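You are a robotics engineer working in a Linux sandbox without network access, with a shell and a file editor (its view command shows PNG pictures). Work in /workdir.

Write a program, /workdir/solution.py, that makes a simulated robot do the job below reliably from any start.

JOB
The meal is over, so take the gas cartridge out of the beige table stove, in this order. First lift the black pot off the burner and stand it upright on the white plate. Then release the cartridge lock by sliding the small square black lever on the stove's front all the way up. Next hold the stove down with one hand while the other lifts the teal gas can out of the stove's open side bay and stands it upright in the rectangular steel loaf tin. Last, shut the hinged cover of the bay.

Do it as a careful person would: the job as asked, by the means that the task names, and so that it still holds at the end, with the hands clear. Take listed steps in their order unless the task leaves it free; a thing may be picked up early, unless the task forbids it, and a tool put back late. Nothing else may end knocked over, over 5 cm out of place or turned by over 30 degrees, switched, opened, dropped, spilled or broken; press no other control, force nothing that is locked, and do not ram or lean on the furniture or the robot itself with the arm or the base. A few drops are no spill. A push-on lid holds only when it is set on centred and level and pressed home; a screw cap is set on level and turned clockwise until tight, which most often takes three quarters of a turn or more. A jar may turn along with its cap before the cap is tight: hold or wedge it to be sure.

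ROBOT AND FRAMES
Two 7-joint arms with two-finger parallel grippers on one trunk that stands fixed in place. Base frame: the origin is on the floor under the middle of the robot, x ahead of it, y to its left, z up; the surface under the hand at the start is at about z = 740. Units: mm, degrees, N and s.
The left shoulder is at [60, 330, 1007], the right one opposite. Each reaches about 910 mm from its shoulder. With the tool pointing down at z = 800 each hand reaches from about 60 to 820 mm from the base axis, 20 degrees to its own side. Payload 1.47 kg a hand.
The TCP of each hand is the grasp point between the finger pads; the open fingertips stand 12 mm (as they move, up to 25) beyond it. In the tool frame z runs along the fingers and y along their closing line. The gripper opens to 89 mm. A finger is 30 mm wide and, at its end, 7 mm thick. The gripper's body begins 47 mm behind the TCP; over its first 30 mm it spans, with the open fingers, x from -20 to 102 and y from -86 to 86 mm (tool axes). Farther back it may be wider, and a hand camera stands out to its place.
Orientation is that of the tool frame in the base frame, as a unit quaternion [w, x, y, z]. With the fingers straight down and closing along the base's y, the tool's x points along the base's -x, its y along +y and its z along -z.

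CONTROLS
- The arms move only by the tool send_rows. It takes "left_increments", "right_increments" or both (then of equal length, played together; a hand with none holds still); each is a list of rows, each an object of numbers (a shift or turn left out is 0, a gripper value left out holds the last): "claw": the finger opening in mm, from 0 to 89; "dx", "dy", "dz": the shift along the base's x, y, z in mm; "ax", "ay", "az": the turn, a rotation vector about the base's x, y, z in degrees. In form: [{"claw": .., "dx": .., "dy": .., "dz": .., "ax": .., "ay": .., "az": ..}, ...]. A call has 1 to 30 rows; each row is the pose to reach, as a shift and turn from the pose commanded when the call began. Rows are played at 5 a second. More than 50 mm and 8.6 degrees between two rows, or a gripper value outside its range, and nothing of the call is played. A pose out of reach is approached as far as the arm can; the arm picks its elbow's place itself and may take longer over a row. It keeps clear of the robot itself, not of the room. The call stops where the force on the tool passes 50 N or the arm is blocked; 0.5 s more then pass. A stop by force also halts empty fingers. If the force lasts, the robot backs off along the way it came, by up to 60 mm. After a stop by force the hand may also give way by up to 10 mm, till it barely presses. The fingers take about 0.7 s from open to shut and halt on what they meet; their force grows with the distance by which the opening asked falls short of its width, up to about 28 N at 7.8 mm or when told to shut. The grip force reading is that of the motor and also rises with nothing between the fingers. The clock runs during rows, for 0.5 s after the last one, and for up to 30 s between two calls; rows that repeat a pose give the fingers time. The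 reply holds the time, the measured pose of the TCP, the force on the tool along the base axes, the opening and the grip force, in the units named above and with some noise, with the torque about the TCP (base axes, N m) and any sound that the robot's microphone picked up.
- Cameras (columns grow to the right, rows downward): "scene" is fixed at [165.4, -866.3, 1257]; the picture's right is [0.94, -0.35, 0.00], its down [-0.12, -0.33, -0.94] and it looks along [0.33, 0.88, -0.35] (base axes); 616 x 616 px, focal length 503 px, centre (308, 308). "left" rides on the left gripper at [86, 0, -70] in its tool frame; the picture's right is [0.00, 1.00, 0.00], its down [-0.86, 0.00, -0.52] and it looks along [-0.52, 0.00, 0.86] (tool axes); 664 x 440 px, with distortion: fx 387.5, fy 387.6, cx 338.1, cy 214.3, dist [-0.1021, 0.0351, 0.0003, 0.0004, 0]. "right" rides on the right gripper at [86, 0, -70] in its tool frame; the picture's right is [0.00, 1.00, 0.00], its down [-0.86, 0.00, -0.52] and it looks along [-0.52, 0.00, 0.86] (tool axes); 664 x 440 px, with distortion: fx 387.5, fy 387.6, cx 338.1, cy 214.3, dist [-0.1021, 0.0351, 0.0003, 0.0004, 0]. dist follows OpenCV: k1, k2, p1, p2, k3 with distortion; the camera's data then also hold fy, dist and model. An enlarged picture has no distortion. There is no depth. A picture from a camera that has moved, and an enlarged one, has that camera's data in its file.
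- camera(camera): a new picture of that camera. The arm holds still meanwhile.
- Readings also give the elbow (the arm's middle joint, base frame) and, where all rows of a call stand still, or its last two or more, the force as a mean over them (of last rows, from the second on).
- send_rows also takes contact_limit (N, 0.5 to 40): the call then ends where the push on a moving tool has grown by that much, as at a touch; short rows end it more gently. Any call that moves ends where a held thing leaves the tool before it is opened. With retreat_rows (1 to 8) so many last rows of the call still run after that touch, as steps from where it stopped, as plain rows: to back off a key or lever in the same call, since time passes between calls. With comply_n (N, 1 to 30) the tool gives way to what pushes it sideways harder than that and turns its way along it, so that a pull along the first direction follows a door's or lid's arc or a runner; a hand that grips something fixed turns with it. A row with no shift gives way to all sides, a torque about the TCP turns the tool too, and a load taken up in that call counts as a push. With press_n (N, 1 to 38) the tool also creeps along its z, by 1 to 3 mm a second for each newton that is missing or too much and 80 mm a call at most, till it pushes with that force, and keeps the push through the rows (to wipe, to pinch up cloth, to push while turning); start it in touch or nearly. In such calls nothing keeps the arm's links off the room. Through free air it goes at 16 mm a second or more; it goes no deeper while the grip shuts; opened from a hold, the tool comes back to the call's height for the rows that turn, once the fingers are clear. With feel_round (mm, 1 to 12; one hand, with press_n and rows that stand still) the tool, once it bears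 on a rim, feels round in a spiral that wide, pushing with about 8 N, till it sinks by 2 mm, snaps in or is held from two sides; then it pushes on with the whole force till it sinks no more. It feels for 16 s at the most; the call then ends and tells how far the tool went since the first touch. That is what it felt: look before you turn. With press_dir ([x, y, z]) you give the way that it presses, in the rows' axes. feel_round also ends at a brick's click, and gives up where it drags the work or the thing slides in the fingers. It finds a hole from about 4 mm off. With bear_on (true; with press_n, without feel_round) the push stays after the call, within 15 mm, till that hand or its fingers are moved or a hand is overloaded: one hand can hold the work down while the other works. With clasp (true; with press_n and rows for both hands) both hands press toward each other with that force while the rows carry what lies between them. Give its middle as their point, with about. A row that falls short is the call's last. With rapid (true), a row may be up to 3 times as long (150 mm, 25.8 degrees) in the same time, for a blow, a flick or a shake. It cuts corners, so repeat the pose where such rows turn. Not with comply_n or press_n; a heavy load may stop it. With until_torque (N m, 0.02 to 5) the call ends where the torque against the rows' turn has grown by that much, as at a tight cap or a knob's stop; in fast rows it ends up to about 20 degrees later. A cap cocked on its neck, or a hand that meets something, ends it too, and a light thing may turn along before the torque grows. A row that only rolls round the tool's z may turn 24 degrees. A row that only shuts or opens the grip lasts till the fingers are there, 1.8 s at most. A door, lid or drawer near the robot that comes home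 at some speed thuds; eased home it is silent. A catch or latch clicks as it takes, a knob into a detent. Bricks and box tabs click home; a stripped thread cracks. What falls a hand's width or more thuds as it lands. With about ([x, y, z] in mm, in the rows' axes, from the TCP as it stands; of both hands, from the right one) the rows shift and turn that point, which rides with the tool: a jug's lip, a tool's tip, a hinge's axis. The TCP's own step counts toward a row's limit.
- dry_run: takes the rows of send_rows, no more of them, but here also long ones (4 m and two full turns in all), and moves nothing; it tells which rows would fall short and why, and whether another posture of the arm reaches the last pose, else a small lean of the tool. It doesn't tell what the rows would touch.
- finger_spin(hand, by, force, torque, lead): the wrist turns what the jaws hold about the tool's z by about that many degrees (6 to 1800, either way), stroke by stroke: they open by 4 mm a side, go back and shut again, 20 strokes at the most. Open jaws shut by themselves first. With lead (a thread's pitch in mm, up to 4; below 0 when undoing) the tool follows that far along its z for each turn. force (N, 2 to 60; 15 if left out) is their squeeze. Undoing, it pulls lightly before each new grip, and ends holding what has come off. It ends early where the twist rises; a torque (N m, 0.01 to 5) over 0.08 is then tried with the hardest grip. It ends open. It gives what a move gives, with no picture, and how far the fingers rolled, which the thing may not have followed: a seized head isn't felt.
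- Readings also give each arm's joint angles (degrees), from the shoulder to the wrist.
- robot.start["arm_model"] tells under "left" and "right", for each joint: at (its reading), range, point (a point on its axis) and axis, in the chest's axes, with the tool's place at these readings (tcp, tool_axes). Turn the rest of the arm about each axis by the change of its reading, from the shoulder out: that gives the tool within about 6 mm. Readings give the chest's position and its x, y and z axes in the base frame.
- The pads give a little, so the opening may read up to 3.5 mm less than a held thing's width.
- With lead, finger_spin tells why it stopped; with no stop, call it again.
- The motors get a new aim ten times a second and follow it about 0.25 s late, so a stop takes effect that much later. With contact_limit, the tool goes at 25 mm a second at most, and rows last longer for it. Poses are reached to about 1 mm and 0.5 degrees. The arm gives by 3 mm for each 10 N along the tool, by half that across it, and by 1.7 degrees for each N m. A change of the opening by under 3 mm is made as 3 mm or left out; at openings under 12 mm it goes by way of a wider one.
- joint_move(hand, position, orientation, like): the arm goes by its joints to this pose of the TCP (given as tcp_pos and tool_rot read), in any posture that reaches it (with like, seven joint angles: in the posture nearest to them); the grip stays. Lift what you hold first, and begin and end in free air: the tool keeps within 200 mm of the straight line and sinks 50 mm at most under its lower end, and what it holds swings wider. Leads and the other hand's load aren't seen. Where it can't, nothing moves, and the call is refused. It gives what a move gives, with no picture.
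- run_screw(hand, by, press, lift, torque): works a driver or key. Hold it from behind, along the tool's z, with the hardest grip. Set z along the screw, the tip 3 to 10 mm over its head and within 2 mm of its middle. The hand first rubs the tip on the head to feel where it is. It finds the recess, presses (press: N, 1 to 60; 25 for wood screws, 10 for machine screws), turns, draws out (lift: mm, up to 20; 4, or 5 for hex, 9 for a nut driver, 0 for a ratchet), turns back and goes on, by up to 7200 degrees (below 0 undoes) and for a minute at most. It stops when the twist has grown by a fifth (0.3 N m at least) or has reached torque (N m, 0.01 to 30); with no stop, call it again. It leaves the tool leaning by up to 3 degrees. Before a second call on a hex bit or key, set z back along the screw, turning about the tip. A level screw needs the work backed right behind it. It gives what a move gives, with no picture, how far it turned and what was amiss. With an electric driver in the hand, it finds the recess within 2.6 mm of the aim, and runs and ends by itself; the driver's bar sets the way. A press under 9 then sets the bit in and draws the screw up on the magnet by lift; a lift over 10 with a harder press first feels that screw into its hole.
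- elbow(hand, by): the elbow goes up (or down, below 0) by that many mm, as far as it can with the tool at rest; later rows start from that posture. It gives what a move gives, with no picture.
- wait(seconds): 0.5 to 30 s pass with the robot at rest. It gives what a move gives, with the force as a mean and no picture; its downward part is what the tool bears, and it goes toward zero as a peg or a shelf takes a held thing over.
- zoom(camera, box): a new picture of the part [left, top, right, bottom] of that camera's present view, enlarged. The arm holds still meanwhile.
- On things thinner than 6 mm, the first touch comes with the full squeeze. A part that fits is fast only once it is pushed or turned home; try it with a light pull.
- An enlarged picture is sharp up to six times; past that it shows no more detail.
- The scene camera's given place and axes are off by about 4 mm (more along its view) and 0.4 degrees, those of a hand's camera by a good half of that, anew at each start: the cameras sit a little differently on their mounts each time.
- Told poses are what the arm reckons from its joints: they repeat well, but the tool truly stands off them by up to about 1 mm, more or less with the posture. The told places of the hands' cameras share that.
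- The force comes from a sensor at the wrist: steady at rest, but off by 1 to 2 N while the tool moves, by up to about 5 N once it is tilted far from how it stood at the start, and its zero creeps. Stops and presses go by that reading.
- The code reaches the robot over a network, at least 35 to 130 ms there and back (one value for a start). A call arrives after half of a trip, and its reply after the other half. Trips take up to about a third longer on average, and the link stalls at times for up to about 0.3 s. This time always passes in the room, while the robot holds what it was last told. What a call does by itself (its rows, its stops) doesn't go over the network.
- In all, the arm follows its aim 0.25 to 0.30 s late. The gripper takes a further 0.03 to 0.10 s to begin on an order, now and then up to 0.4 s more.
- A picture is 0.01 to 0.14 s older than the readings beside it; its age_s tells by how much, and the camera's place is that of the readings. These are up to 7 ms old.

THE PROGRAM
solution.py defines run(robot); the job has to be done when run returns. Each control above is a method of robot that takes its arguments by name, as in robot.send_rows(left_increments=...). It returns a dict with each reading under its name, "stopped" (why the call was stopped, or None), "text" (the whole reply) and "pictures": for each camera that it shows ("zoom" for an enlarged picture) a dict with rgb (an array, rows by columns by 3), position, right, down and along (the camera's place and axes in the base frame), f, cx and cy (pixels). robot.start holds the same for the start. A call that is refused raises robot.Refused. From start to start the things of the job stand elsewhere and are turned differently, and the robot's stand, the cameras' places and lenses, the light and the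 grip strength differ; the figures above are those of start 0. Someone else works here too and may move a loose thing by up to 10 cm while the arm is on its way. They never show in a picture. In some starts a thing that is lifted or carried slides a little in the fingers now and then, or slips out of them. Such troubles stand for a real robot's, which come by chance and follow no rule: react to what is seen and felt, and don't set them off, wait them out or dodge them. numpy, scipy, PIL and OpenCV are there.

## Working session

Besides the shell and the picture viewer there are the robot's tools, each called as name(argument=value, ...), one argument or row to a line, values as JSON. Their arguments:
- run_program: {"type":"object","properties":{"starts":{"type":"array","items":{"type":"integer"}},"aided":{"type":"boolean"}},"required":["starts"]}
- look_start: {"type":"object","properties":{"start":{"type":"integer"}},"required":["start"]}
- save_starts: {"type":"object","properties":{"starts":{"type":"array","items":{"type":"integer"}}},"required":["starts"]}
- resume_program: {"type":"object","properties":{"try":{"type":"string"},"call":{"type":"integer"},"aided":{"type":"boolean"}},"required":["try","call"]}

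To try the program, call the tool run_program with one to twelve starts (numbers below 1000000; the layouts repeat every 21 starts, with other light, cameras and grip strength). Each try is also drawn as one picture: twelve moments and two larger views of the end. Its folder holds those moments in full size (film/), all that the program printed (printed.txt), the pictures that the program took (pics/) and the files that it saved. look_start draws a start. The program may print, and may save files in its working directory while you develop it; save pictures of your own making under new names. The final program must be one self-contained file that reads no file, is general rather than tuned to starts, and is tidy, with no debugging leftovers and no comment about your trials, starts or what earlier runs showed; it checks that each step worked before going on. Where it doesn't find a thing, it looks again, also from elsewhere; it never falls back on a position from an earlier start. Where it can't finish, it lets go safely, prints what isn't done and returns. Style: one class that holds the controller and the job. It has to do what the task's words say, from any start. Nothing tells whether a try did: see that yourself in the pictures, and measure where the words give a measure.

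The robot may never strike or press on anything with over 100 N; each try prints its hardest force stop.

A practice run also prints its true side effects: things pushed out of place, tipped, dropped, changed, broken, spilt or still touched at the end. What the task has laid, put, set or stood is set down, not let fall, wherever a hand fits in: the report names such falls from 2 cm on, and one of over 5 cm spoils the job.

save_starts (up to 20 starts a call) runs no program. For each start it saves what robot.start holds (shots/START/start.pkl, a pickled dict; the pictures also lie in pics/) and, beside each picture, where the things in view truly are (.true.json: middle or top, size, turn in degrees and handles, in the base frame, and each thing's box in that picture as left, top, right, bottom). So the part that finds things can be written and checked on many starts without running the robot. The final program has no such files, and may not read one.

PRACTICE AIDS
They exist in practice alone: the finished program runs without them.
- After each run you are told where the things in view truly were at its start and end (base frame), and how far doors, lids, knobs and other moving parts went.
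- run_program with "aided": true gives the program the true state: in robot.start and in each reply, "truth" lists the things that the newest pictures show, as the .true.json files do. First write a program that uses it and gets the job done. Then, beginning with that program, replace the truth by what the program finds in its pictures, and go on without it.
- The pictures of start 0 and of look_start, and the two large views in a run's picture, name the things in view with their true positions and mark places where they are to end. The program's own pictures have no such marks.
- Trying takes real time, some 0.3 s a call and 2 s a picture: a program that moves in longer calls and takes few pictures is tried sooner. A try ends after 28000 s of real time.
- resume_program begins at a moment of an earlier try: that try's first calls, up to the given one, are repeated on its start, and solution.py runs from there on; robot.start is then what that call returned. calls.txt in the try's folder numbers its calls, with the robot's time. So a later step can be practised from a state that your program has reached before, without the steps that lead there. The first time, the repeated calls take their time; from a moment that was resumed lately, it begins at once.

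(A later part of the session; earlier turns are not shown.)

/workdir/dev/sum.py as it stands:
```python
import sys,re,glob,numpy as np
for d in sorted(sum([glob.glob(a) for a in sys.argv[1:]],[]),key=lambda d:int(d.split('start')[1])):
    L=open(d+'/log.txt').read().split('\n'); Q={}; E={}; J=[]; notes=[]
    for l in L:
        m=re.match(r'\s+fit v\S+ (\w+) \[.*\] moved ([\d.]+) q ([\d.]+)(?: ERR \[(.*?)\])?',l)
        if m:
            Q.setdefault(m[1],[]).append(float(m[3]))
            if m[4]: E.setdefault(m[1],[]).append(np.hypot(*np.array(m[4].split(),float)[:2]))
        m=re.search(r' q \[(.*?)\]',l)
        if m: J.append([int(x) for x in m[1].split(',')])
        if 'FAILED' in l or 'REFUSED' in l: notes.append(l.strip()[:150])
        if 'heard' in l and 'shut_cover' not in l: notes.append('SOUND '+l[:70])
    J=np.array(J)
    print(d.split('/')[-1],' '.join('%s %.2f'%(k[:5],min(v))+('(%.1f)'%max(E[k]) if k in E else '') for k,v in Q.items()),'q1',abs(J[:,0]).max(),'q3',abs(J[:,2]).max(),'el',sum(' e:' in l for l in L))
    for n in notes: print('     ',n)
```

run_program(
  starts=[1,2,10,11,14,17,19,20],
  aided=true,
)

```text
start 1: the program ran to its end; ended at 183 s after 129 calls; force stops 0; side effects: none; picture: runs/010_start1/film.png
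truly, at the start (base frame, mm): earthenware pot middle [400.0, 145.0, 887.0], turned 90.0 degrees; lunch plate middle [764.0, 134.0, 751.0], turned 166.0 degrees; gas can lock lever middle [258.0, 53.0, 774.0], slid to 25.0 (shut 0.0, open 25.0); table gas stove middle [400.0, 100.0, 794.0], turned -90.0 degrees; butane can middle [402.0, -16.0, 844.0], turned 90.0 degrees; steel loaf tin middle [764.0, -155.0, 770.0], turned -79.0 degrees; gas can cover middle [403.0, -78.0, 870.0], turned to 110.0 degrees (shut 0.0, open 110.0); gas can claw middle [344.0, -4.0, 818.0], slid to 50.0 (shut 0.0, open 50.0); bamboo basket middle [455.0, -320.0, 758.0], turned 90.0 degrees; chilli middle [409.0, -310.0, 752.0], turned 102.0 degrees; chilli middle [440.0, -312.0, 752.0], turned 98.0 degrees; chilli middle [470.0, -314.0, 752.0], turned 94.0 degrees; chilli middle [500.0, -316.0, 752.0], turned 90.0 degrees; table gas stove knob knob middle [259.0, -15.0, 783.0], turned to 0.0 degrees (shut 0.0, open 150.0); rice bowl middle [380.0, 350.0, 768.0], turned 90.0 degrees
truly, at the end (base frame, mm): earthenware pot middle [763.0, 132.0, 787.0], turned 114.0 degrees; lunch plate middle [763.0, 134.0, 751.0], turned 166.0 degrees; gas can lock lever middle [259.0, 52.0, 799.0], slid to 0.1 (shut 0.0, open 25.0); table gas stove middle [400.0, 100.0, 794.0], turned -90.0 degrees; butane can middle [764.0, -154.0, 836.0], turned 121.0 degrees; steel loaf tin middle [764.0, -155.0, 770.0], turned -79.0 degrees; gas can cover middle [403.0, -16.0, 824.0], turned to -0.0 degrees (shut 0.0, open 110.0); rice bowl middle [380.0, 350.0, 768.0], turned 90.0 degrees; chilli middle [409.0, -310.0, 752.0], turned 102.0 degrees; chilli middle [440.0, -312.0, 752.0], turned 98.0 degrees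; bamboo basket middle [455.0, -320.0, 758.0], turned 90.0 degrees; chilli middle [470.0, -314.0, 752.0], turned 94.0 degrees; chilli middle [500.0, -316.0, 752.0], turned 90.0 degrees; gas can claw middle [344.0, 46.0, 818.0], slid to 0.2 (shut 0.0, open 50.0); spoon middle [399.0, 450.0, 743.0], turned 8.0 degrees; chopstick middle [400.0, 490.0, 741.0], turned 8.0 degrees
truly, parts that move: gas can lock lever slides from 0 (shut) to 25 (open) mm: 25 at the start, 0 to 25 on the way, 0.1 at the end; gas can cover turns from 0 (shut) to 110 (open) degrees: 110 at the start, -0 to 110 on the way, -0 at the end; gas can claw slides from 0 (shut) to 50 (open) mm: 50 at the start, 0 to 50 on the way, 0.2 at the end; table gas stove knob knob turns from 0 (shut) to 150 (open) degrees: 0 at the start, 0 to 0 on the way, 0 at the end; gas regulator pin slides from 0 (shut) to 2 (open) mm: 0 at the start, 0 to 0 on the way, 0 at the end
The pot is on the plate, the gas can is in the tin and the cover is shut.

start 2: the program ran to its end; ended at 181 s after 129 calls; force stops 0; side effects: none; picture: runs/010_start2/film.png
truly, at the start (base frame, mm): earthenware pot middle [377.0, 62.0, 887.0], turned 98.0 degrees; lunch plate middle [865.0, 219.0, 751.0], turned 51.0 degrees; gas can lock lever middle [249.0, -49.0, 774.0], slid to 25.0 (shut 0.0, open 25.0); table gas stove middle [383.0, 17.0, 794.0], turned -82.0 degrees; butane can middle [400.0, -98.0, 844.0], turned 98.0 degrees; steel loaf tin middle [645.0, 48.0, 770.0], turned -93.0 degrees; gas can cover middle [409.0, -159.0, 870.0], turned to 110.0 degrees (shut 0.0, open 110.0); gas can claw middle [341.0, -93.0, 818.0], slid to 50.0 (shut 0.0, open 50.0); rice bowl middle [380.0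, 350.0, 768.0], turned 90.0 degrees; table gas stove knob knob middle [258.0, -116.0, 783.0], turned to 0.0 degrees (shut 0.0, open 150.0); spoon middle [399.0, 450.0, 743.0], turned 8.0 degrees; chilli middle [409.0, -311.0, 752.0], turned 102.0 degrees; chilli middle [440.0, -313.0, 752.0], turned 98.0 degrees; bamboo basket middle [455.0, -320.0, 758.0], turned 90.0 degrees; chilli middle [470.0, -315.0, 752.0], turned 94.0 degrees; chopstick middle [400.0, 490.0, 741.0], turned 8.0 degrees
truly, at the end (base frame, mm): earthenware pot middle [864.0, 217.0, 787.0], turned 123.0 degrees; lunch plate middle [865.0, 219.0, 751.0], turned 51.0 degrees; gas can lock lever middle [249.0, -49.0, 799.0], slid to 0.1 (shut 0.0, open 25.0); table gas stove middle [383.0, 17.0, 794.0], turned -82.0 degrees; butane can middle [645.0, 47.0, 836.0], turned 141.0 degrees; steel loaf tin middle [645.0, 48.0, 770.0], turned -93.0 degrees; gas can cover middle [401.0, -97.0, 824.0], turned to -0.0 degrees (shut 0.0, open 110.0); rice bowl middle [380.0, 350.0, 768.0], turned 90.0 degrees; chilli middle [409.0, -311.0, 752.0], turned 102.0 degrees; chilli middle [440.0, -313.0, 752.0], turned 98.0 degrees; bamboo basket middle [455.0, -320.0, 758.0], turned 90.0 degrees; chilli middle [470.0, -315.0, 752.0], turned 94.0 degrees; chilli middle [500.0, -316.0, 752.0], turned 90.0 degrees; gas regulator pin middle [295.0, -112.0, 784.0], slid to 0.0 (shut 0.0, open 2.0); gas can claw middle [335.0, -44.0, 818.0], slid to 0.2 (shut 0.0, open 50.0); table gas stove knob knob middle [259.0, -116.0, 783.0], turned to 0.0 degrees (shut 0.0, open 150.0)
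truly, parts that move: gas can lock lever slides from 0 (shut) to 25 (open) mm: 25 at the start, -0 to 25 on the way, 0.1 at the end; gas can cover turns from 0 (shut) to 110 (open) degrees: 110 at the start, -0 to 110 on the way, -0 at the end; gas can claw slides from 0 (shut) to 50 (open) mm: 50 at the start, -0 to 50 on the way, 0.2 at the end; table gas stove knob knob turns from 0 (shut) to 150 (open) degrees: 0 at the start, 0 to 0 on the way, 0 at the end; gas regulator pin slides from 0 (shut) to 2 (open) mm: 0 at the start, 0 to 0 on the way, 0 at the end
The pot is on the plate, the gas can is in the tin and the cover is shut.

start 10: the program ran to its end; ended at 176 s after 129 calls; force stops 0; side effects: none; picture: runs/010_start10/film.png
truly, at the start (base frame, mm): earthenware pot middle [400.0, 145.0, 887.0], turned 90.0 degrees; lunch plate middle [691.0, 109.0, 751.0], turned 173.0 degrees; gas can lock lever middle [258.0, 53.0, 774.0], slid to 25.0 (shut 0.0, open 25.0); table gas stove middle [400.0, 100.0, 794.0], turned -90.0 degrees; butane can middle [402.0, -16.0, 844.0], turned 90.0 degrees; steel loaf tin middle [845.0, -147.0, 770.0], turned 153.0 degrees; gas can cover middle [403.0, -78.0, 870.0], turned to 110.0 degrees (shut 0.0, open 110.0); gas can claw middle [344.0, -4.0, 818.0], slid to 50.0 (shut 0.0, open 50.0); gas regulator pin middle [296.0, -16.0, 784.0], slid to 0.0 (shut 0.0, open 2.0); table gas stove knob knob middle [259.0, -15.0, 783.0], turned to 0.0 degrees (shut 0.0, open 150.0); rice bowl middle [380.0, 350.0, 768.0], turned 90.0 degrees; chilli middle [409.0, -310.0, 752.0], turned 102.0 degrees; chilli middle [440.0, -312.0, 752.0], turned 98.0 degrees; bamboo basket middle [455.0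, -320.0, 758.0], turned 90.0 degrees; chilli middle [470.0, -314.0, 752.0], turned 94.0 degrees; chilli middle [500.0, -316.0, 752.0], turned 90.0 degrees
truly, at the end (base frame, mm): earthenware pot middle [690.0, 107.0, 787.0], turned 111.0 degrees; lunch plate middle [690.0, 109.0, 751.0], turned 173.0 degrees; gas can lock lever middle [259.0, 53.0, 799.0], slid to 0.1 (shut 0.0, open 25.0); table gas stove middle [400.0, 100.0, 794.0], turned -90.0 degrees; butane can middle [847.0, -147.0, 836.0], turned 122.0 degrees; steel loaf tin middle [845.0, -147.0, 770.0], turned 153.0 degrees; gas can cover middle [403.0, -15.0, 824.0], turned to -0.0 degrees (shut 0.0, open 110.0); rice bowl middle [380.0, 350.0, 768.0], turned 90.0 degrees; chilli middle [409.0, -310.0, 752.0], turned 102.0 degrees; chilli middle [440.0, -312.0, 752.0], turned 98.0 degrees; bamboo basket middle [455.0, -320.0, 758.0], turned 90.0 degrees; chilli middle [470.0, -314.0, 752.0], turned 94.0 degrees; chilli middle [500.0, -316.0, 752.0], turned 90.0 degrees; gas can claw middle [344.0, 46.0, 818.0], slid to 0.2 (shut 0.0, open 50.0); spoon middle [399.0, 450.0, 743.0], turned 8.0 degrees; chopstick middle [400.0, 490.0, 741.0], turned 8.0 degrees
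truly, parts that move: gas can lock lever slides from 0 (shut) to 25 (open) mm: 25 at the start, 0 to 25 on the way, 0.1 at the end; gas can cover turns from 0 (shut) to 110 (open) degrees: 110 at the start, -0 to 110 on the way, -0 at the end; gas can claw slides from 0 (shut) to 50 (open) mm: 50 at the start, 0 to 50 on the way, 0.2 at the end; gas regulator pin slides from 0 (shut) to 2 (open) mm: 0 at the start, 0 to 0 on the way, -0 at the end; table gas stove knob knob turns from 0 (shut) to 150 (open) degrees: 0 at the start, 0 to 0 on the way, 0 at the end
The pot is on the plate, the gas can is in the tin and the cover is shut.

start 11: the program ran to its end; ended at 176 s after 128 calls; force stops 0; side effects: none; picture: runs/010_start11/film.png
truly, at the start (base frame, mm): earthenware pot middle [395.0, 61.0, 887.0], turned 87.0 degrees; lunch plate middle [857.0, 162.0, 751.0], turned -36.0 degrees; gas can lock lever middle [249.0, -24.0, 774.0], slid to 25.0 (shut 0.0, open 25.0); table gas stove middle [393.0, 16.0, 794.0], turned -93.0 degrees; butane can middle [389.0, -100.0, 844.0], turned 87.0 degrees; steel loaf tin middle [616.0, 53.0, 770.0], turned 30.0 degrees; gas can cover middle [387.0, -162.0, 870.0], turned to 110.0 degrees (shut 0.0, open 110.0); gas can claw middle [332.0, -85.0, 818.0], slid to 50.0 (shut 0.0, open 50.0); bamboo basket middle [455.0, -320.0, 758.0], turned 90.0 degrees; chilli middle [440.0, -312.0, 752.0], turned 98.0 degrees; chilli middle [470.0, -314.0, 752.0], turned 94.0 degrees; chilli middle [409.0, -310.0, 752.0], turned 102.0 degrees; chilli middle [500.0, -316.0, 752.0], turned 90.0 degrees; gas regulator pin middle [283.0, -95.0, 784.0], slid to 0.0 (shut 0.0, open 2.0); table gas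 stove knob knob middle [247.0, -92.0, 783.0], turned to 0.0 degrees (shut 0.0, open 150.0); rice bowl middle [380.0, 350.0, 768.0], turned 90.0 degrees
truly, at the end (base frame, mm): earthenware pot middle [856.0, 159.0, 787.0], turned 119.0 degrees; lunch plate middle [857.0, 162.0, 751.0], turned -36.0 degrees; gas can lock lever middle [249.0, -25.0, 799.0], slid to 0.2 (shut 0.0, open 25.0); table gas stove middle [393.0, 16.0, 794.0], turned -93.0 degrees; butane can middle [616.0, 54.0, 836.0], turned 142.0 degrees; steel loaf tin middle [616.0, 53.0, 770.0], turned 30.0 degrees; gas can cover middle [390.0, -99.0, 824.0], turned to -0.0 degrees (shut 0.0, open 110.0); rice bowl middle [380.0, 350.0, 768.0], turned 90.0 degrees; chilli middle [409.0, -310.0, 752.0], turned 102.0 degrees; chilli middle [440.0, -312.0, 752.0], turned 98.0 degrees; bamboo basket middle [455.0, -320.0, 758.0], turned 90.0 degrees; chilli middle [470.0, -314.0, 752.0], turned 94.0 degrees; chilli middle [500.0, -316.0, 752.0], turned 90.0 degrees; gas can claw middle [334.0, -35.0, 818.0], slid to 0.3 (shut 0.0, open 50.0); spoon middle [399.0, 450.0, 743.0], turned 8.0 degrees; gas regulator pin middle [283.0, -95.0, 784.0], slid to 0.0 (shut 0.0, open 2.0)
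truly, parts that move: gas can lock lever slides from 0 (shut) to 25 (open) mm: 25 at the start, 0.1 to 25 on the way, 0.2 at the end; gas can cover turns from 0 (shut) to 110 (open) degrees: 110 at the start, -0 to 110 on the way, -0 at the end; gas can claw slides from 0 (shut) to 50 (open) mm: 50 at the start, 0.2 to 50 on the way, 0.3 at the end; gas regulator pin slides from 0 (shut) to 2 (open) mm: 0 at the start, 0 to 0 on the way, 0 at the end; table gas stove knob knob turns from 0 (shut) to 150 (open) degrees: 0 at the start, 0 to 0 on the way, 0 at the end
The pot is on the plate, the gas can is in the tin and the cover is shut.

start 14: the program ran to its end; ended at 179 s after 129 calls; force stops 0; side effects: none; picture: runs/010_start14/film.png
truly, at the start (base frame, mm): earthenware pot middle [400.0, 95.0, 887.0], turned 90.0 degrees; lunch plate middle [803.0, 107.0, 751.0], turned -21.0 degrees; gas can lock lever middle [258.0, 3.0, 774.0], slid to 25.0 (shut 0.0, open 25.0); table gas stove middle [400.0, 50.0, 794.0], turned -90.0 degrees; butane can middle [402.0, -67.0, 844.0], turned 90.0 degrees; steel loaf tin middle [767.0, -260.0, 770.0], turned 109.0 degrees; gas can cover middle [403.0, -128.0, 870.0], turned to 110.0 degrees (shut 0.0, open 110.0); gas can claw middle [344.0, -54.0, 818.0], slid to 50.0 (shut 0.0, open 50.0); gas regulator pin middle [296.0, -66.0, 784.0], slid to 0.0 (shut 0.0, open 2.0); rice bowl middle [380.0, 300.0, 768.0], turned 90.0 degrees; table gas stove knob knob middle [259.0, -65.0, 783.0], turned to 0.0 degrees (shut 0.0, open 150.0); chilli middle [409.0, -361.0, 752.0], turned 102.0 degrees; chilli middle [440.0, -363.0, 752.0], turned 98.0 degrees; spoon middle [399.0, 400.0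, 743.0], turned 8.0 degrees; bamboo basket middle [455.0, -370.0, 758.0], turned 90.0 degrees; chilli middle [470.0, -365.0, 752.0], turned 94.0 degrees
truly, at the end (base frame, mm): earthenware pot middle [803.0, 105.0, 787.0], turned 113.0 degrees; lunch plate middle [803.0, 107.0, 751.0], turned -22.0 degrees; gas can lock lever middle [259.0, 2.0, 799.0], slid to 0.1 (shut 0.0, open 25.0); table gas stove middle [400.0, 50.0, 794.0], turned -90.0 degrees; butane can middle [767.0, -260.0, 836.0], turned 114.0 degrees; steel loaf tin middle [767.0, -260.0, 770.0], turned 108.0 degrees; gas can cover middle [403.0, -66.0, 824.0], turned to -0.0 degrees (shut 0.0, open 110.0); rice bowl middle [380.0, 300.0, 768.0], turned 90.0 degrees; chilli middle [409.0, -361.0, 752.0], turned 102.0 degrees; chilli middle [440.0, -363.0, 752.0], turned 98.0 degrees; bamboo basket middle [455.0, -370.0, 758.0], turned 90.0 degrees; chilli middle [470.0, -365.0, 752.0], turned 94.0 degrees; chilli middle [500.0, -366.0, 752.0], turned 90.0 degrees; spoon middle [399.0, 400.0, 743.0], turned 8.0 degrees; chopstick middle [400.0, 440.0, 741.0], turned 8.0 degrees; chopstick middle [400.0, 456.0, 741.0], turned 8.0 degrees
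truly, parts that move: gas can lock lever slides from 0 (shut) to 25 (open) mm: 25 at the start, 0 to 25 on the way, 0.1 at the end; gas can cover turns from 0 (shut) to 110 (open) degrees: 110 at the start, -0 to 110 on the way, -0 at the end; gas can claw slides from 0 (shut) to 50 (open) mm: 50 at the start, 0 to 50 on the way, 0.2 at the end; gas regulator pin slides from 0 (shut) to 2 (open) mm: 0 at the start, 0 to 0 on the way, 0 at the end; table gas stove knob knob turns from 0 (shut) to 150 (open) degrees: 0 at the start, 0 to 0 on the way, 0 at the end
The pot is on the plate, the gas can is in the tin and the cover is shut.

start 17: the program ran to its end; ended at 180 s after 129 calls; force stops 0; side effects: none; picture: runs/010_start17/film.png
truly, at the start (base frame, mm): earthenware pot middle [450.0, 145.0, 887.0], turned 90.0 degrees; lunch plate middle [764.0, 109.0, 751.0], turned -11.0 degrees; gas can lock lever middle [308.0, 53.0, 774.0], slid to 25.0 (shut 0.0, open 25.0); table gas stove middle [450.0, 100.0, 794.0], turned -90.0 degrees; butane can middle [452.0, -17.0, 844.0], turned 90.0 degrees; steel loaf tin middle [818.0, -141.0, 770.0], turned -128.0 degrees; gas can cover middle [453.0, -78.0, 870.0], turned to 110.0 degrees (shut 0.0, open 110.0); gas can claw middle [394.0, -4.0, 818.0], slid to 50.0 (shut 0.0, open 50.0); table gas stove knob knob middle [309.0, -15.0, 783.0], turned to 0.0 degrees (shut 0.0, open 150.0); chilli middle [459.0, -311.0, 752.0], turned 102.0 degrees; rice bowl middle [430.0, 350.0, 768.0], turned 90.0 degrees; chilli middle [490.0, -313.0, 752.0], turned 98.0 degrees; bamboo basket middle [505.0, -320.0, 758.0], turned 90.0 degrees; chilli middle [520.0, -315.0, 752.0], turned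 94.0 degrees; chilli middle [550.0, -316.0, 752.0], turned 90.0 degrees
truly, at the end (base frame, mm): earthenware pot middle [763.0, 107.0, 787.0], turned 112.0 degrees; lunch plate middle [764.0, 109.0, 751.0], turned -11.0 degrees; gas can lock lever middle [309.0, 52.0, 799.0], slid to 0.1 (shut 0.0, open 25.0); table gas stove middle [450.0, 100.0, 794.0], turned -90.0 degrees; butane can middle [819.0, -140.0, 836.0], turned 122.0 degrees; steel loaf tin middle [818.0, -141.0, 770.0], turned -128.0 degrees; gas can cover middle [453.0, -16.0, 824.0], turned to -0.0 degrees (shut 0.0, open 110.0); rice bowl middle [430.0, 350.0, 768.0], turned 90.0 degrees; chilli middle [459.0, -311.0, 752.0], turned 102.0 degrees; chilli middle [490.0, -313.0, 752.0], turned 98.0 degrees; bamboo basket middle [505.0, -320.0, 758.0], turned 90.0 degrees; chilli middle [520.0, -315.0, 752.0], turned 94.0 degrees; gas can claw middle [394.0, 46.0, 818.0], slid to 0.2 (shut 0.0, open 50.0); chilli middle [550.0, -316.0, 752.0], turned 90.0 degrees; spoon middle [449.0, 450.0, 743.0], turned 8.0 degrees; chopstick middle [450.0, 490.0, 741.0], turned 8.0 degrees
truly, parts that move: gas can lock lever slides from 0 (shut) to 25 (open) mm: 25 at the start, -0 to 25 on the way, 0.1 at the end; gas can cover turns from 0 (shut) to 110 (open) degrees: 110 at the start, -0 to 110 on the way, -0 at the end; gas can claw slides from 0 (shut) to 50 (open) mm: 50 at the start, -0 to 50 on the way, 0.2 at the end; table gas stove knob knob turns from 0 (shut) to 150 (open) degrees: 0 at the start, 0 to 0 on the way, 0 at the end; gas regulator pin slides from 0 (shut) to 2 (open) mm: 0 at the start, 0 to 0 on the way, 0 at the end
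The pot is on the plate, the gas can is in the tin and the cover is shut.

start 19: the program ran to its end; ended at 188 s after 129 calls; force stops 0; side effects: none; picture: runs/010_start19/film.png
truly, at the start (base frame, mm): earthenware pot middle [446.0, 77.0, 887.0], turned 88.0 degrees; lunch plate middle [720.0, 86.0, 751.0], turned 111.0 degrees; gas can lock lever middle [301.0, -10.0, 774.0], slid to 25.0 (shut 0.0, open 25.0); table gas stove middle [444.0, 32.0, 794.0], turned -92.0 degrees; butane can middle [441.0, -84.0, 844.0], turned 88.0 degrees; steel loaf tin middle [757.0, -151.0, 770.0], turned 23.0 degrees; gas can cover middle [440.0, -146.0, 870.0], turned to 110.0 degrees (shut 0.0, open 110.0); gas can claw middle [384.0, -69.0, 818.0], slid to 50.0 (shut 0.0, open 50.0); gas regulator pin middle [335.0, -80.0, 784.0], slid to 0.0 (shut 0.0, open 2.0); table gas stove knob knob middle [299.0, -77.0, 783.0], turned to 0.0 degrees (shut 0.0, open 150.0); chilli middle [459.0, -360.0, 752.0], turned 102.0 degrees; chilli middle [490.0, -362.0, 752.0], turned 98.0 degrees; bamboo basket middle [505.0, -370.0, 758.0], turned 90.0 degrees; chilli middle [520.0, -364.0, 752.0], turned 94.0 degrees; chilli middle [550.0, -366.0, 752.0], turned 90.0 degrees; rice bowl middle [430.0, 300.0, 768.0], turned 90.0 degrees
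truly, at the end (base frame, mm): earthenware pot middle [720.0, 84.0, 787.0], turned 110.0 degrees; lunch plate middle [720.0, 86.0, 751.0], turned 111.0 degrees; gas can lock lever middle [301.0, -10.0, 799.0], slid to 0.1 (shut 0.0, open 25.0); table gas stove middle [444.0, 32.0, 794.0], turned -92.0 degrees; butane can middle [758.0, -151.0, 836.0], turned 123.0 degrees; steel loaf tin middle [757.0, -151.0, 770.0], turned 23.0 degrees; gas can cover middle [442.0, -83.0, 824.0], turned to -0.0 degrees (shut 0.0, open 110.0); rice bowl middle [430.0, 300.0, 768.0], turned 90.0 degrees; chilli middle [459.0, -360.0, 752.0], turned 102.0 degrees; chilli middle [490.0, -362.0, 752.0], turned 98.0 degrees; bamboo basket middle [505.0, -370.0, 758.0], turned 90.0 degrees; chilli middle [520.0, -364.0, 752.0], turned 94.0 degrees; spoon middle [449.0, 400.0, 743.0], turned 8.0 degrees; chopstick middle [450.0, 440.0, 741.0], turned 8.0 degrees; chilli middle [550.0, -366.0, 752.0], turned 90.0 degrees; gas regulator pin middle [335.0, -80.0, 784.0], slid to 0.0 (shut 0.0, open 2.0)
truly, parts that move: gas can lock lever slides from 0 (shut) to 25 (open) mm: 25 at the start, 0 to 25 on the way, 0.1 at the end; gas can cover turns from 0 (shut) to 110 (open) degrees: 110 at the start, -0 to 110 on the way, -0 at the end; gas can claw slides from 0 (shut) to 50 (open) mm: 50 at the start, 0 to 50 on the way, 0.2 at the end; gas regulator pin slides from 0 (shut) to 2 (open) mm: 0 at the start, 0 to 0 on the way, 0 at the end; table gas stove knob knob turns from 0 (shut) to 150 (open) degrees: 0 at the start, 0 to 0 on the way, 0 at the end
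The pot is on the plate, the gas can is in the tin and the cover is shut.

start 20: the program ran to its end; ended at 180 s after 128 calls; force stops 0; side effects: none; picture: runs/010_start20/film.png
truly, at the start (base frame, mm): earthenware pot middle [410.0, 24.0, 887.0], turned 93.0 degrees; lunch plate middle [810.0, -11.0, 751.0], turned 178.0 degrees; gas can lock lever middle [275.0, -77.0, 774.0], slid to 25.0 (shut 0.0, open 25.0); table gas stove middle [413.0, -21.0, 794.0], turned -87.0 degrees; butane can middle [422.0, -137.0, 844.0], turned 93.0 degrees; steel loaf tin middle [838.0, -234.0, 770.0], turned -156.0 degrees; gas can cover middle [426.0, -198.0, 870.0], turned to 110.0 degrees (shut 0.0, open 110.0); gas can claw middle [363.0, -128.0, 818.0], slid to 50.0 (shut 0.0, open 50.0); gas regulator pin middle [316.0, -143.0, 784.0], slid to 0.0 (shut 0.0, open 2.0); table gas stove knob knob middle [279.0, -144.0, 783.0], turned to 0.0 degrees (shut 0.0, open 150.0); rice bowl middle [380.0, 250.0, 768.0], turned 90.0 degrees; chilli middle [409.0, -410.0, 752.0], turned 102.0 degrees; chilli middle [440.0, -412.0, 752.0], turned 98.0 degrees; bamboo basket middle [455.0, -420.0, 758.0], turned 90.0 degrees; chilli middle [470.0, -414.0, 752.0], turned 94.0 degrees; chilli middle [500.0, -416.0, 752.0], turned 90.0 degrees
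truly, at the end (base frame, mm): earthenware pot middle [809.0, -12.0, 787.0], turned 105.0 degrees; lunch plate middle [810.0, -11.0, 751.0], turned 178.0 degrees; gas can lock lever middle [275.0, -77.0, 799.0], slid to 0.2 (shut 0.0, open 25.0); table gas stove middle [413.0, -21.0, 794.0], turned -87.0 degrees; butane can middle [839.0, -233.0, 836.0], turned 115.0 degrees; steel loaf tin middle [838.0, -234.0, 770.0], turned -156.0 degrees; gas can cover middle [423.0, -136.0, 824.0], turned to -0.0 degrees (shut 0.0, open 110.0); rice bowl middle [380.0, 250.0, 768.0], turned 90.0 degrees; gas can claw middle [360.0, -79.0, 818.0], slid to 0.4 (shut 0.0, open 50.0); gas regulator pin middle [316.0, -144.0, 784.0], slid to 0.0 (shut 0.0, open 2.0); spoon middle [399.0, 350.0, 743.0], turned 8.0 degrees; chilli middle [409.0, -410.0, 752.0], turned 102.0 degrees; chopstick middle [400.0, 390.0, 741.0], turned 8.0 degrees; table gas stove knob knob middle [279.0, -144.0, 783.0], turned to 0.0 degrees (shut 0.0, open 150.0); chilli middle [440.0, -412.0, 752.0], turned 98.0 degrees; bamboo basket middle [455.0, -420.0, 758.0], turned 90.0 degrees
truly, parts that move: gas can lock lever slides from 0 (shut) to 25 (open) mm: 25 at the start, 0.1 to 25 on the way, 0.2 at the end; gas can cover turns from 0 (shut) to 110 (open) degrees: 110 at the start, -0 to 110 on the way, -0 at the end; gas can claw slides from 0 (shut) to 50 (open) mm: 50 at the start, 0.2 to 50 on the way, 0.4 at the end; gas regulator pin slides from 0 (shut) to 2 (open) mm: 0 at the start, 0 to 0 on the way, 0 at the end; table gas stove knob knob turns from 0 (shut) to 150 (open) degrees: 0 at the start, 0 to 0 on the way, 0 at the end
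The pot is on the plate, the gas can is in the tin and the cover is shut.
```

```bash
cd /workdir; python3 dev/sum.py 'runs/010_*'; wc -l dev/main.py dev/dbg.py; cat dev/dbg.py
```

```text
010_start1 stove 0.65(1.5) plate 0.59(2.3) tin 0.47(2.1) pot 0.51(1.5) claw 0.17 can 0.66(0.9) handl 0.82 bay 0.06 q1 76 q3 49 el 2
010_start2 stove 0.33(122.1) plate 0.88(2.8) tin 0.51(2.1) pot 0.55(2.1) claw 0.17 can 0.65(1.0) handl 0.90 bay 0.07 q1 73 q3 71 el 2
010_start10 stove 0.67(3.9) plate 0.84(3.1) tin 0.66(6.2) pot 0.54(3.5) claw 0.15 can 0.66(2.3) handl 0.83 bay 0.06 q1 77 q3 61 el 2
010_start11 stove 0.38(127.4) plate 0.87(2.3) tin 0.50(2.3) pot 0.53(1.7) claw 0.16 can 0.65(1.2) handl 0.83 bay 0.06 q1 72 q3 45 el 1
010_start14 stove 0.38(111.6) plate 0.89(1.8) tin 0.10(383.6) pot 0.51(1.2) claw 0.16 can 0.66(1.4) handl 0.86 bay 0.06 q1 73 q3 49 el 1
010_start17 stove 0.66(4.7) plate 0.83(3.0) tin 0.53(2.0) pot 0.57(2.0) claw 0.19 can 0.68(2.0) handl 0.81 bay 0.06 q1 71 q3 47 el 2
010_start19 stove 0.38(118.7) plate 0.82(2.6) tin 0.61(1.9) pot 0.52(1.7) claw 0.17 can 0.66(1.7) handl 0.88 bay 0.06 q1 62 q3 41 el 2
010_start20 stove 0.43(131.8) plate 0.84(1.1) tin 0.50(1.2) pot 0.54(1.9) claw 0.16 can 0.70(1.5) handl 0.88 bay 0.06 q1 62 q3 68 el 1
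 1000 dev/main.py
   53 dev/dbg.py
 1053 total


class Debug(StoveJob):
    NAMES={'stove':'table gas stove','pot':'earthenware pot','plate':'lunch plate','tin':'steel loaf tin','can':'butane can'}
    def __init__(s,robot):
        s.f=open('log.txt','w',buffering=1); s.truth={}; s.n=0; s.k=0; s.views=[]
        super().__init__(robot); s.note(robot.start)
    def log(s,*a): print(*a,file=s.f)
    def note(s,r):
        tr=r.get('truth') or []
        if isinstance(tr,dict): tr=tr.get('things',[])
        for t in tr: s.truth[t['name']]=t
    def call(s,control,**k):
        import sys
        chain=[]; f=sys._getframe(1)
        while f and f.f_code.co_name not in('wrapped','run'): chain.append(f.f_code.co_name); f=f.f_back
        tag=control[0]+':'+'>'.join(c for c in chain[::-1] if c not in('move','call','<lambda>','look_from'))
        s.n+=1
        try: return super().call(control,**k)
        except s.robot.Refused as e: s.log('  REFUSED',tag,e); raise
        finally:
            l=s.state; s.note(l)
            if control not in('wait','camera'):
                h=k.get('hand') or ('left' if 'left_increments' in k else 'right')
                snd=[x for x in l['text'].split('\n') if x.startswith('heard')]
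                s.log('%3d %5.1f'%(s.n,l['t']),tag,h[0].upper(),l[h+'_tcp_pos'],'F',l[h+'_ft_force'],'w',l[h+'_width'],'q',np.round(l[h+'_joint angles']).astype(int).tolist(),'STOP '+l['stopped'][:70] if l['stopped'] else '',*snd)
    def look(s,hand):
        import pickle
        v=super().look(hand); s.k+=1; v['id']=s.k
        pickle.dump(dict({k:x for k,x in v.items() if k not in('light','warm','white','dark','grey','china','free')},truth=dict(s.truth),state={k:x for k,x in s.state.items() if k not in('pictures','truth','arm_model')}),open('v%02d.pkl'%s.k,'wb'))
        return v
    def fit(s,view,shape,guess,spread):
        r=super().fit(view,shape,guess,spread); name=shape.__name__[:-6]; p=r.pose; e=''
        t=view.setdefault('truth',dict(s.truth)).get(s.NAMES.get(name))
        if t:
            c=p[:3]+axes_of(p)[:,2]*{'stove':54,'pot':39,'plate':11,'tin':30,'can':-69.3}[name]
            e='ERR %s tilt %s'%((c-t['centre']).round(1),t['tilt'])+(' dyaw %.1f'%((p[5]-t['yaw']+45)%90-45) if name in('tin','stove') else '')
        if r.quality>0: s.log('      fit v%s'%view.get('id'),name,p.round(1),'moved %.1f'%np.linalg.norm((p-guess)[:3]),'q %.2f'%r.quality,e)
        return r
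    def calibrate(s,views):
        super().calibrate(views); t=s.truth.get('table gas stove')
        s.log('      CAL',s.stove.round(1),{h:m.round(1).tolist() for h,m in s.mounts.items()},t and ('ERR',(s.stove[:2]-t['centre'][:2]).round(1)))
    def attempt(s,step,tries):
        def wrapped(n):
            s.log('==',step.__name__,n)
            try: step(n)
            except Exception as e: s.log('!! FAILED',step.__name__,n,repr(e)); print('FAILED',step.__name__,n,e); raise
        return super().attempt(wrapped,tries)


def run(robot):
    np.set_printoptions(suppress=True,linewidth=200)
    Debug(robot).run()
```

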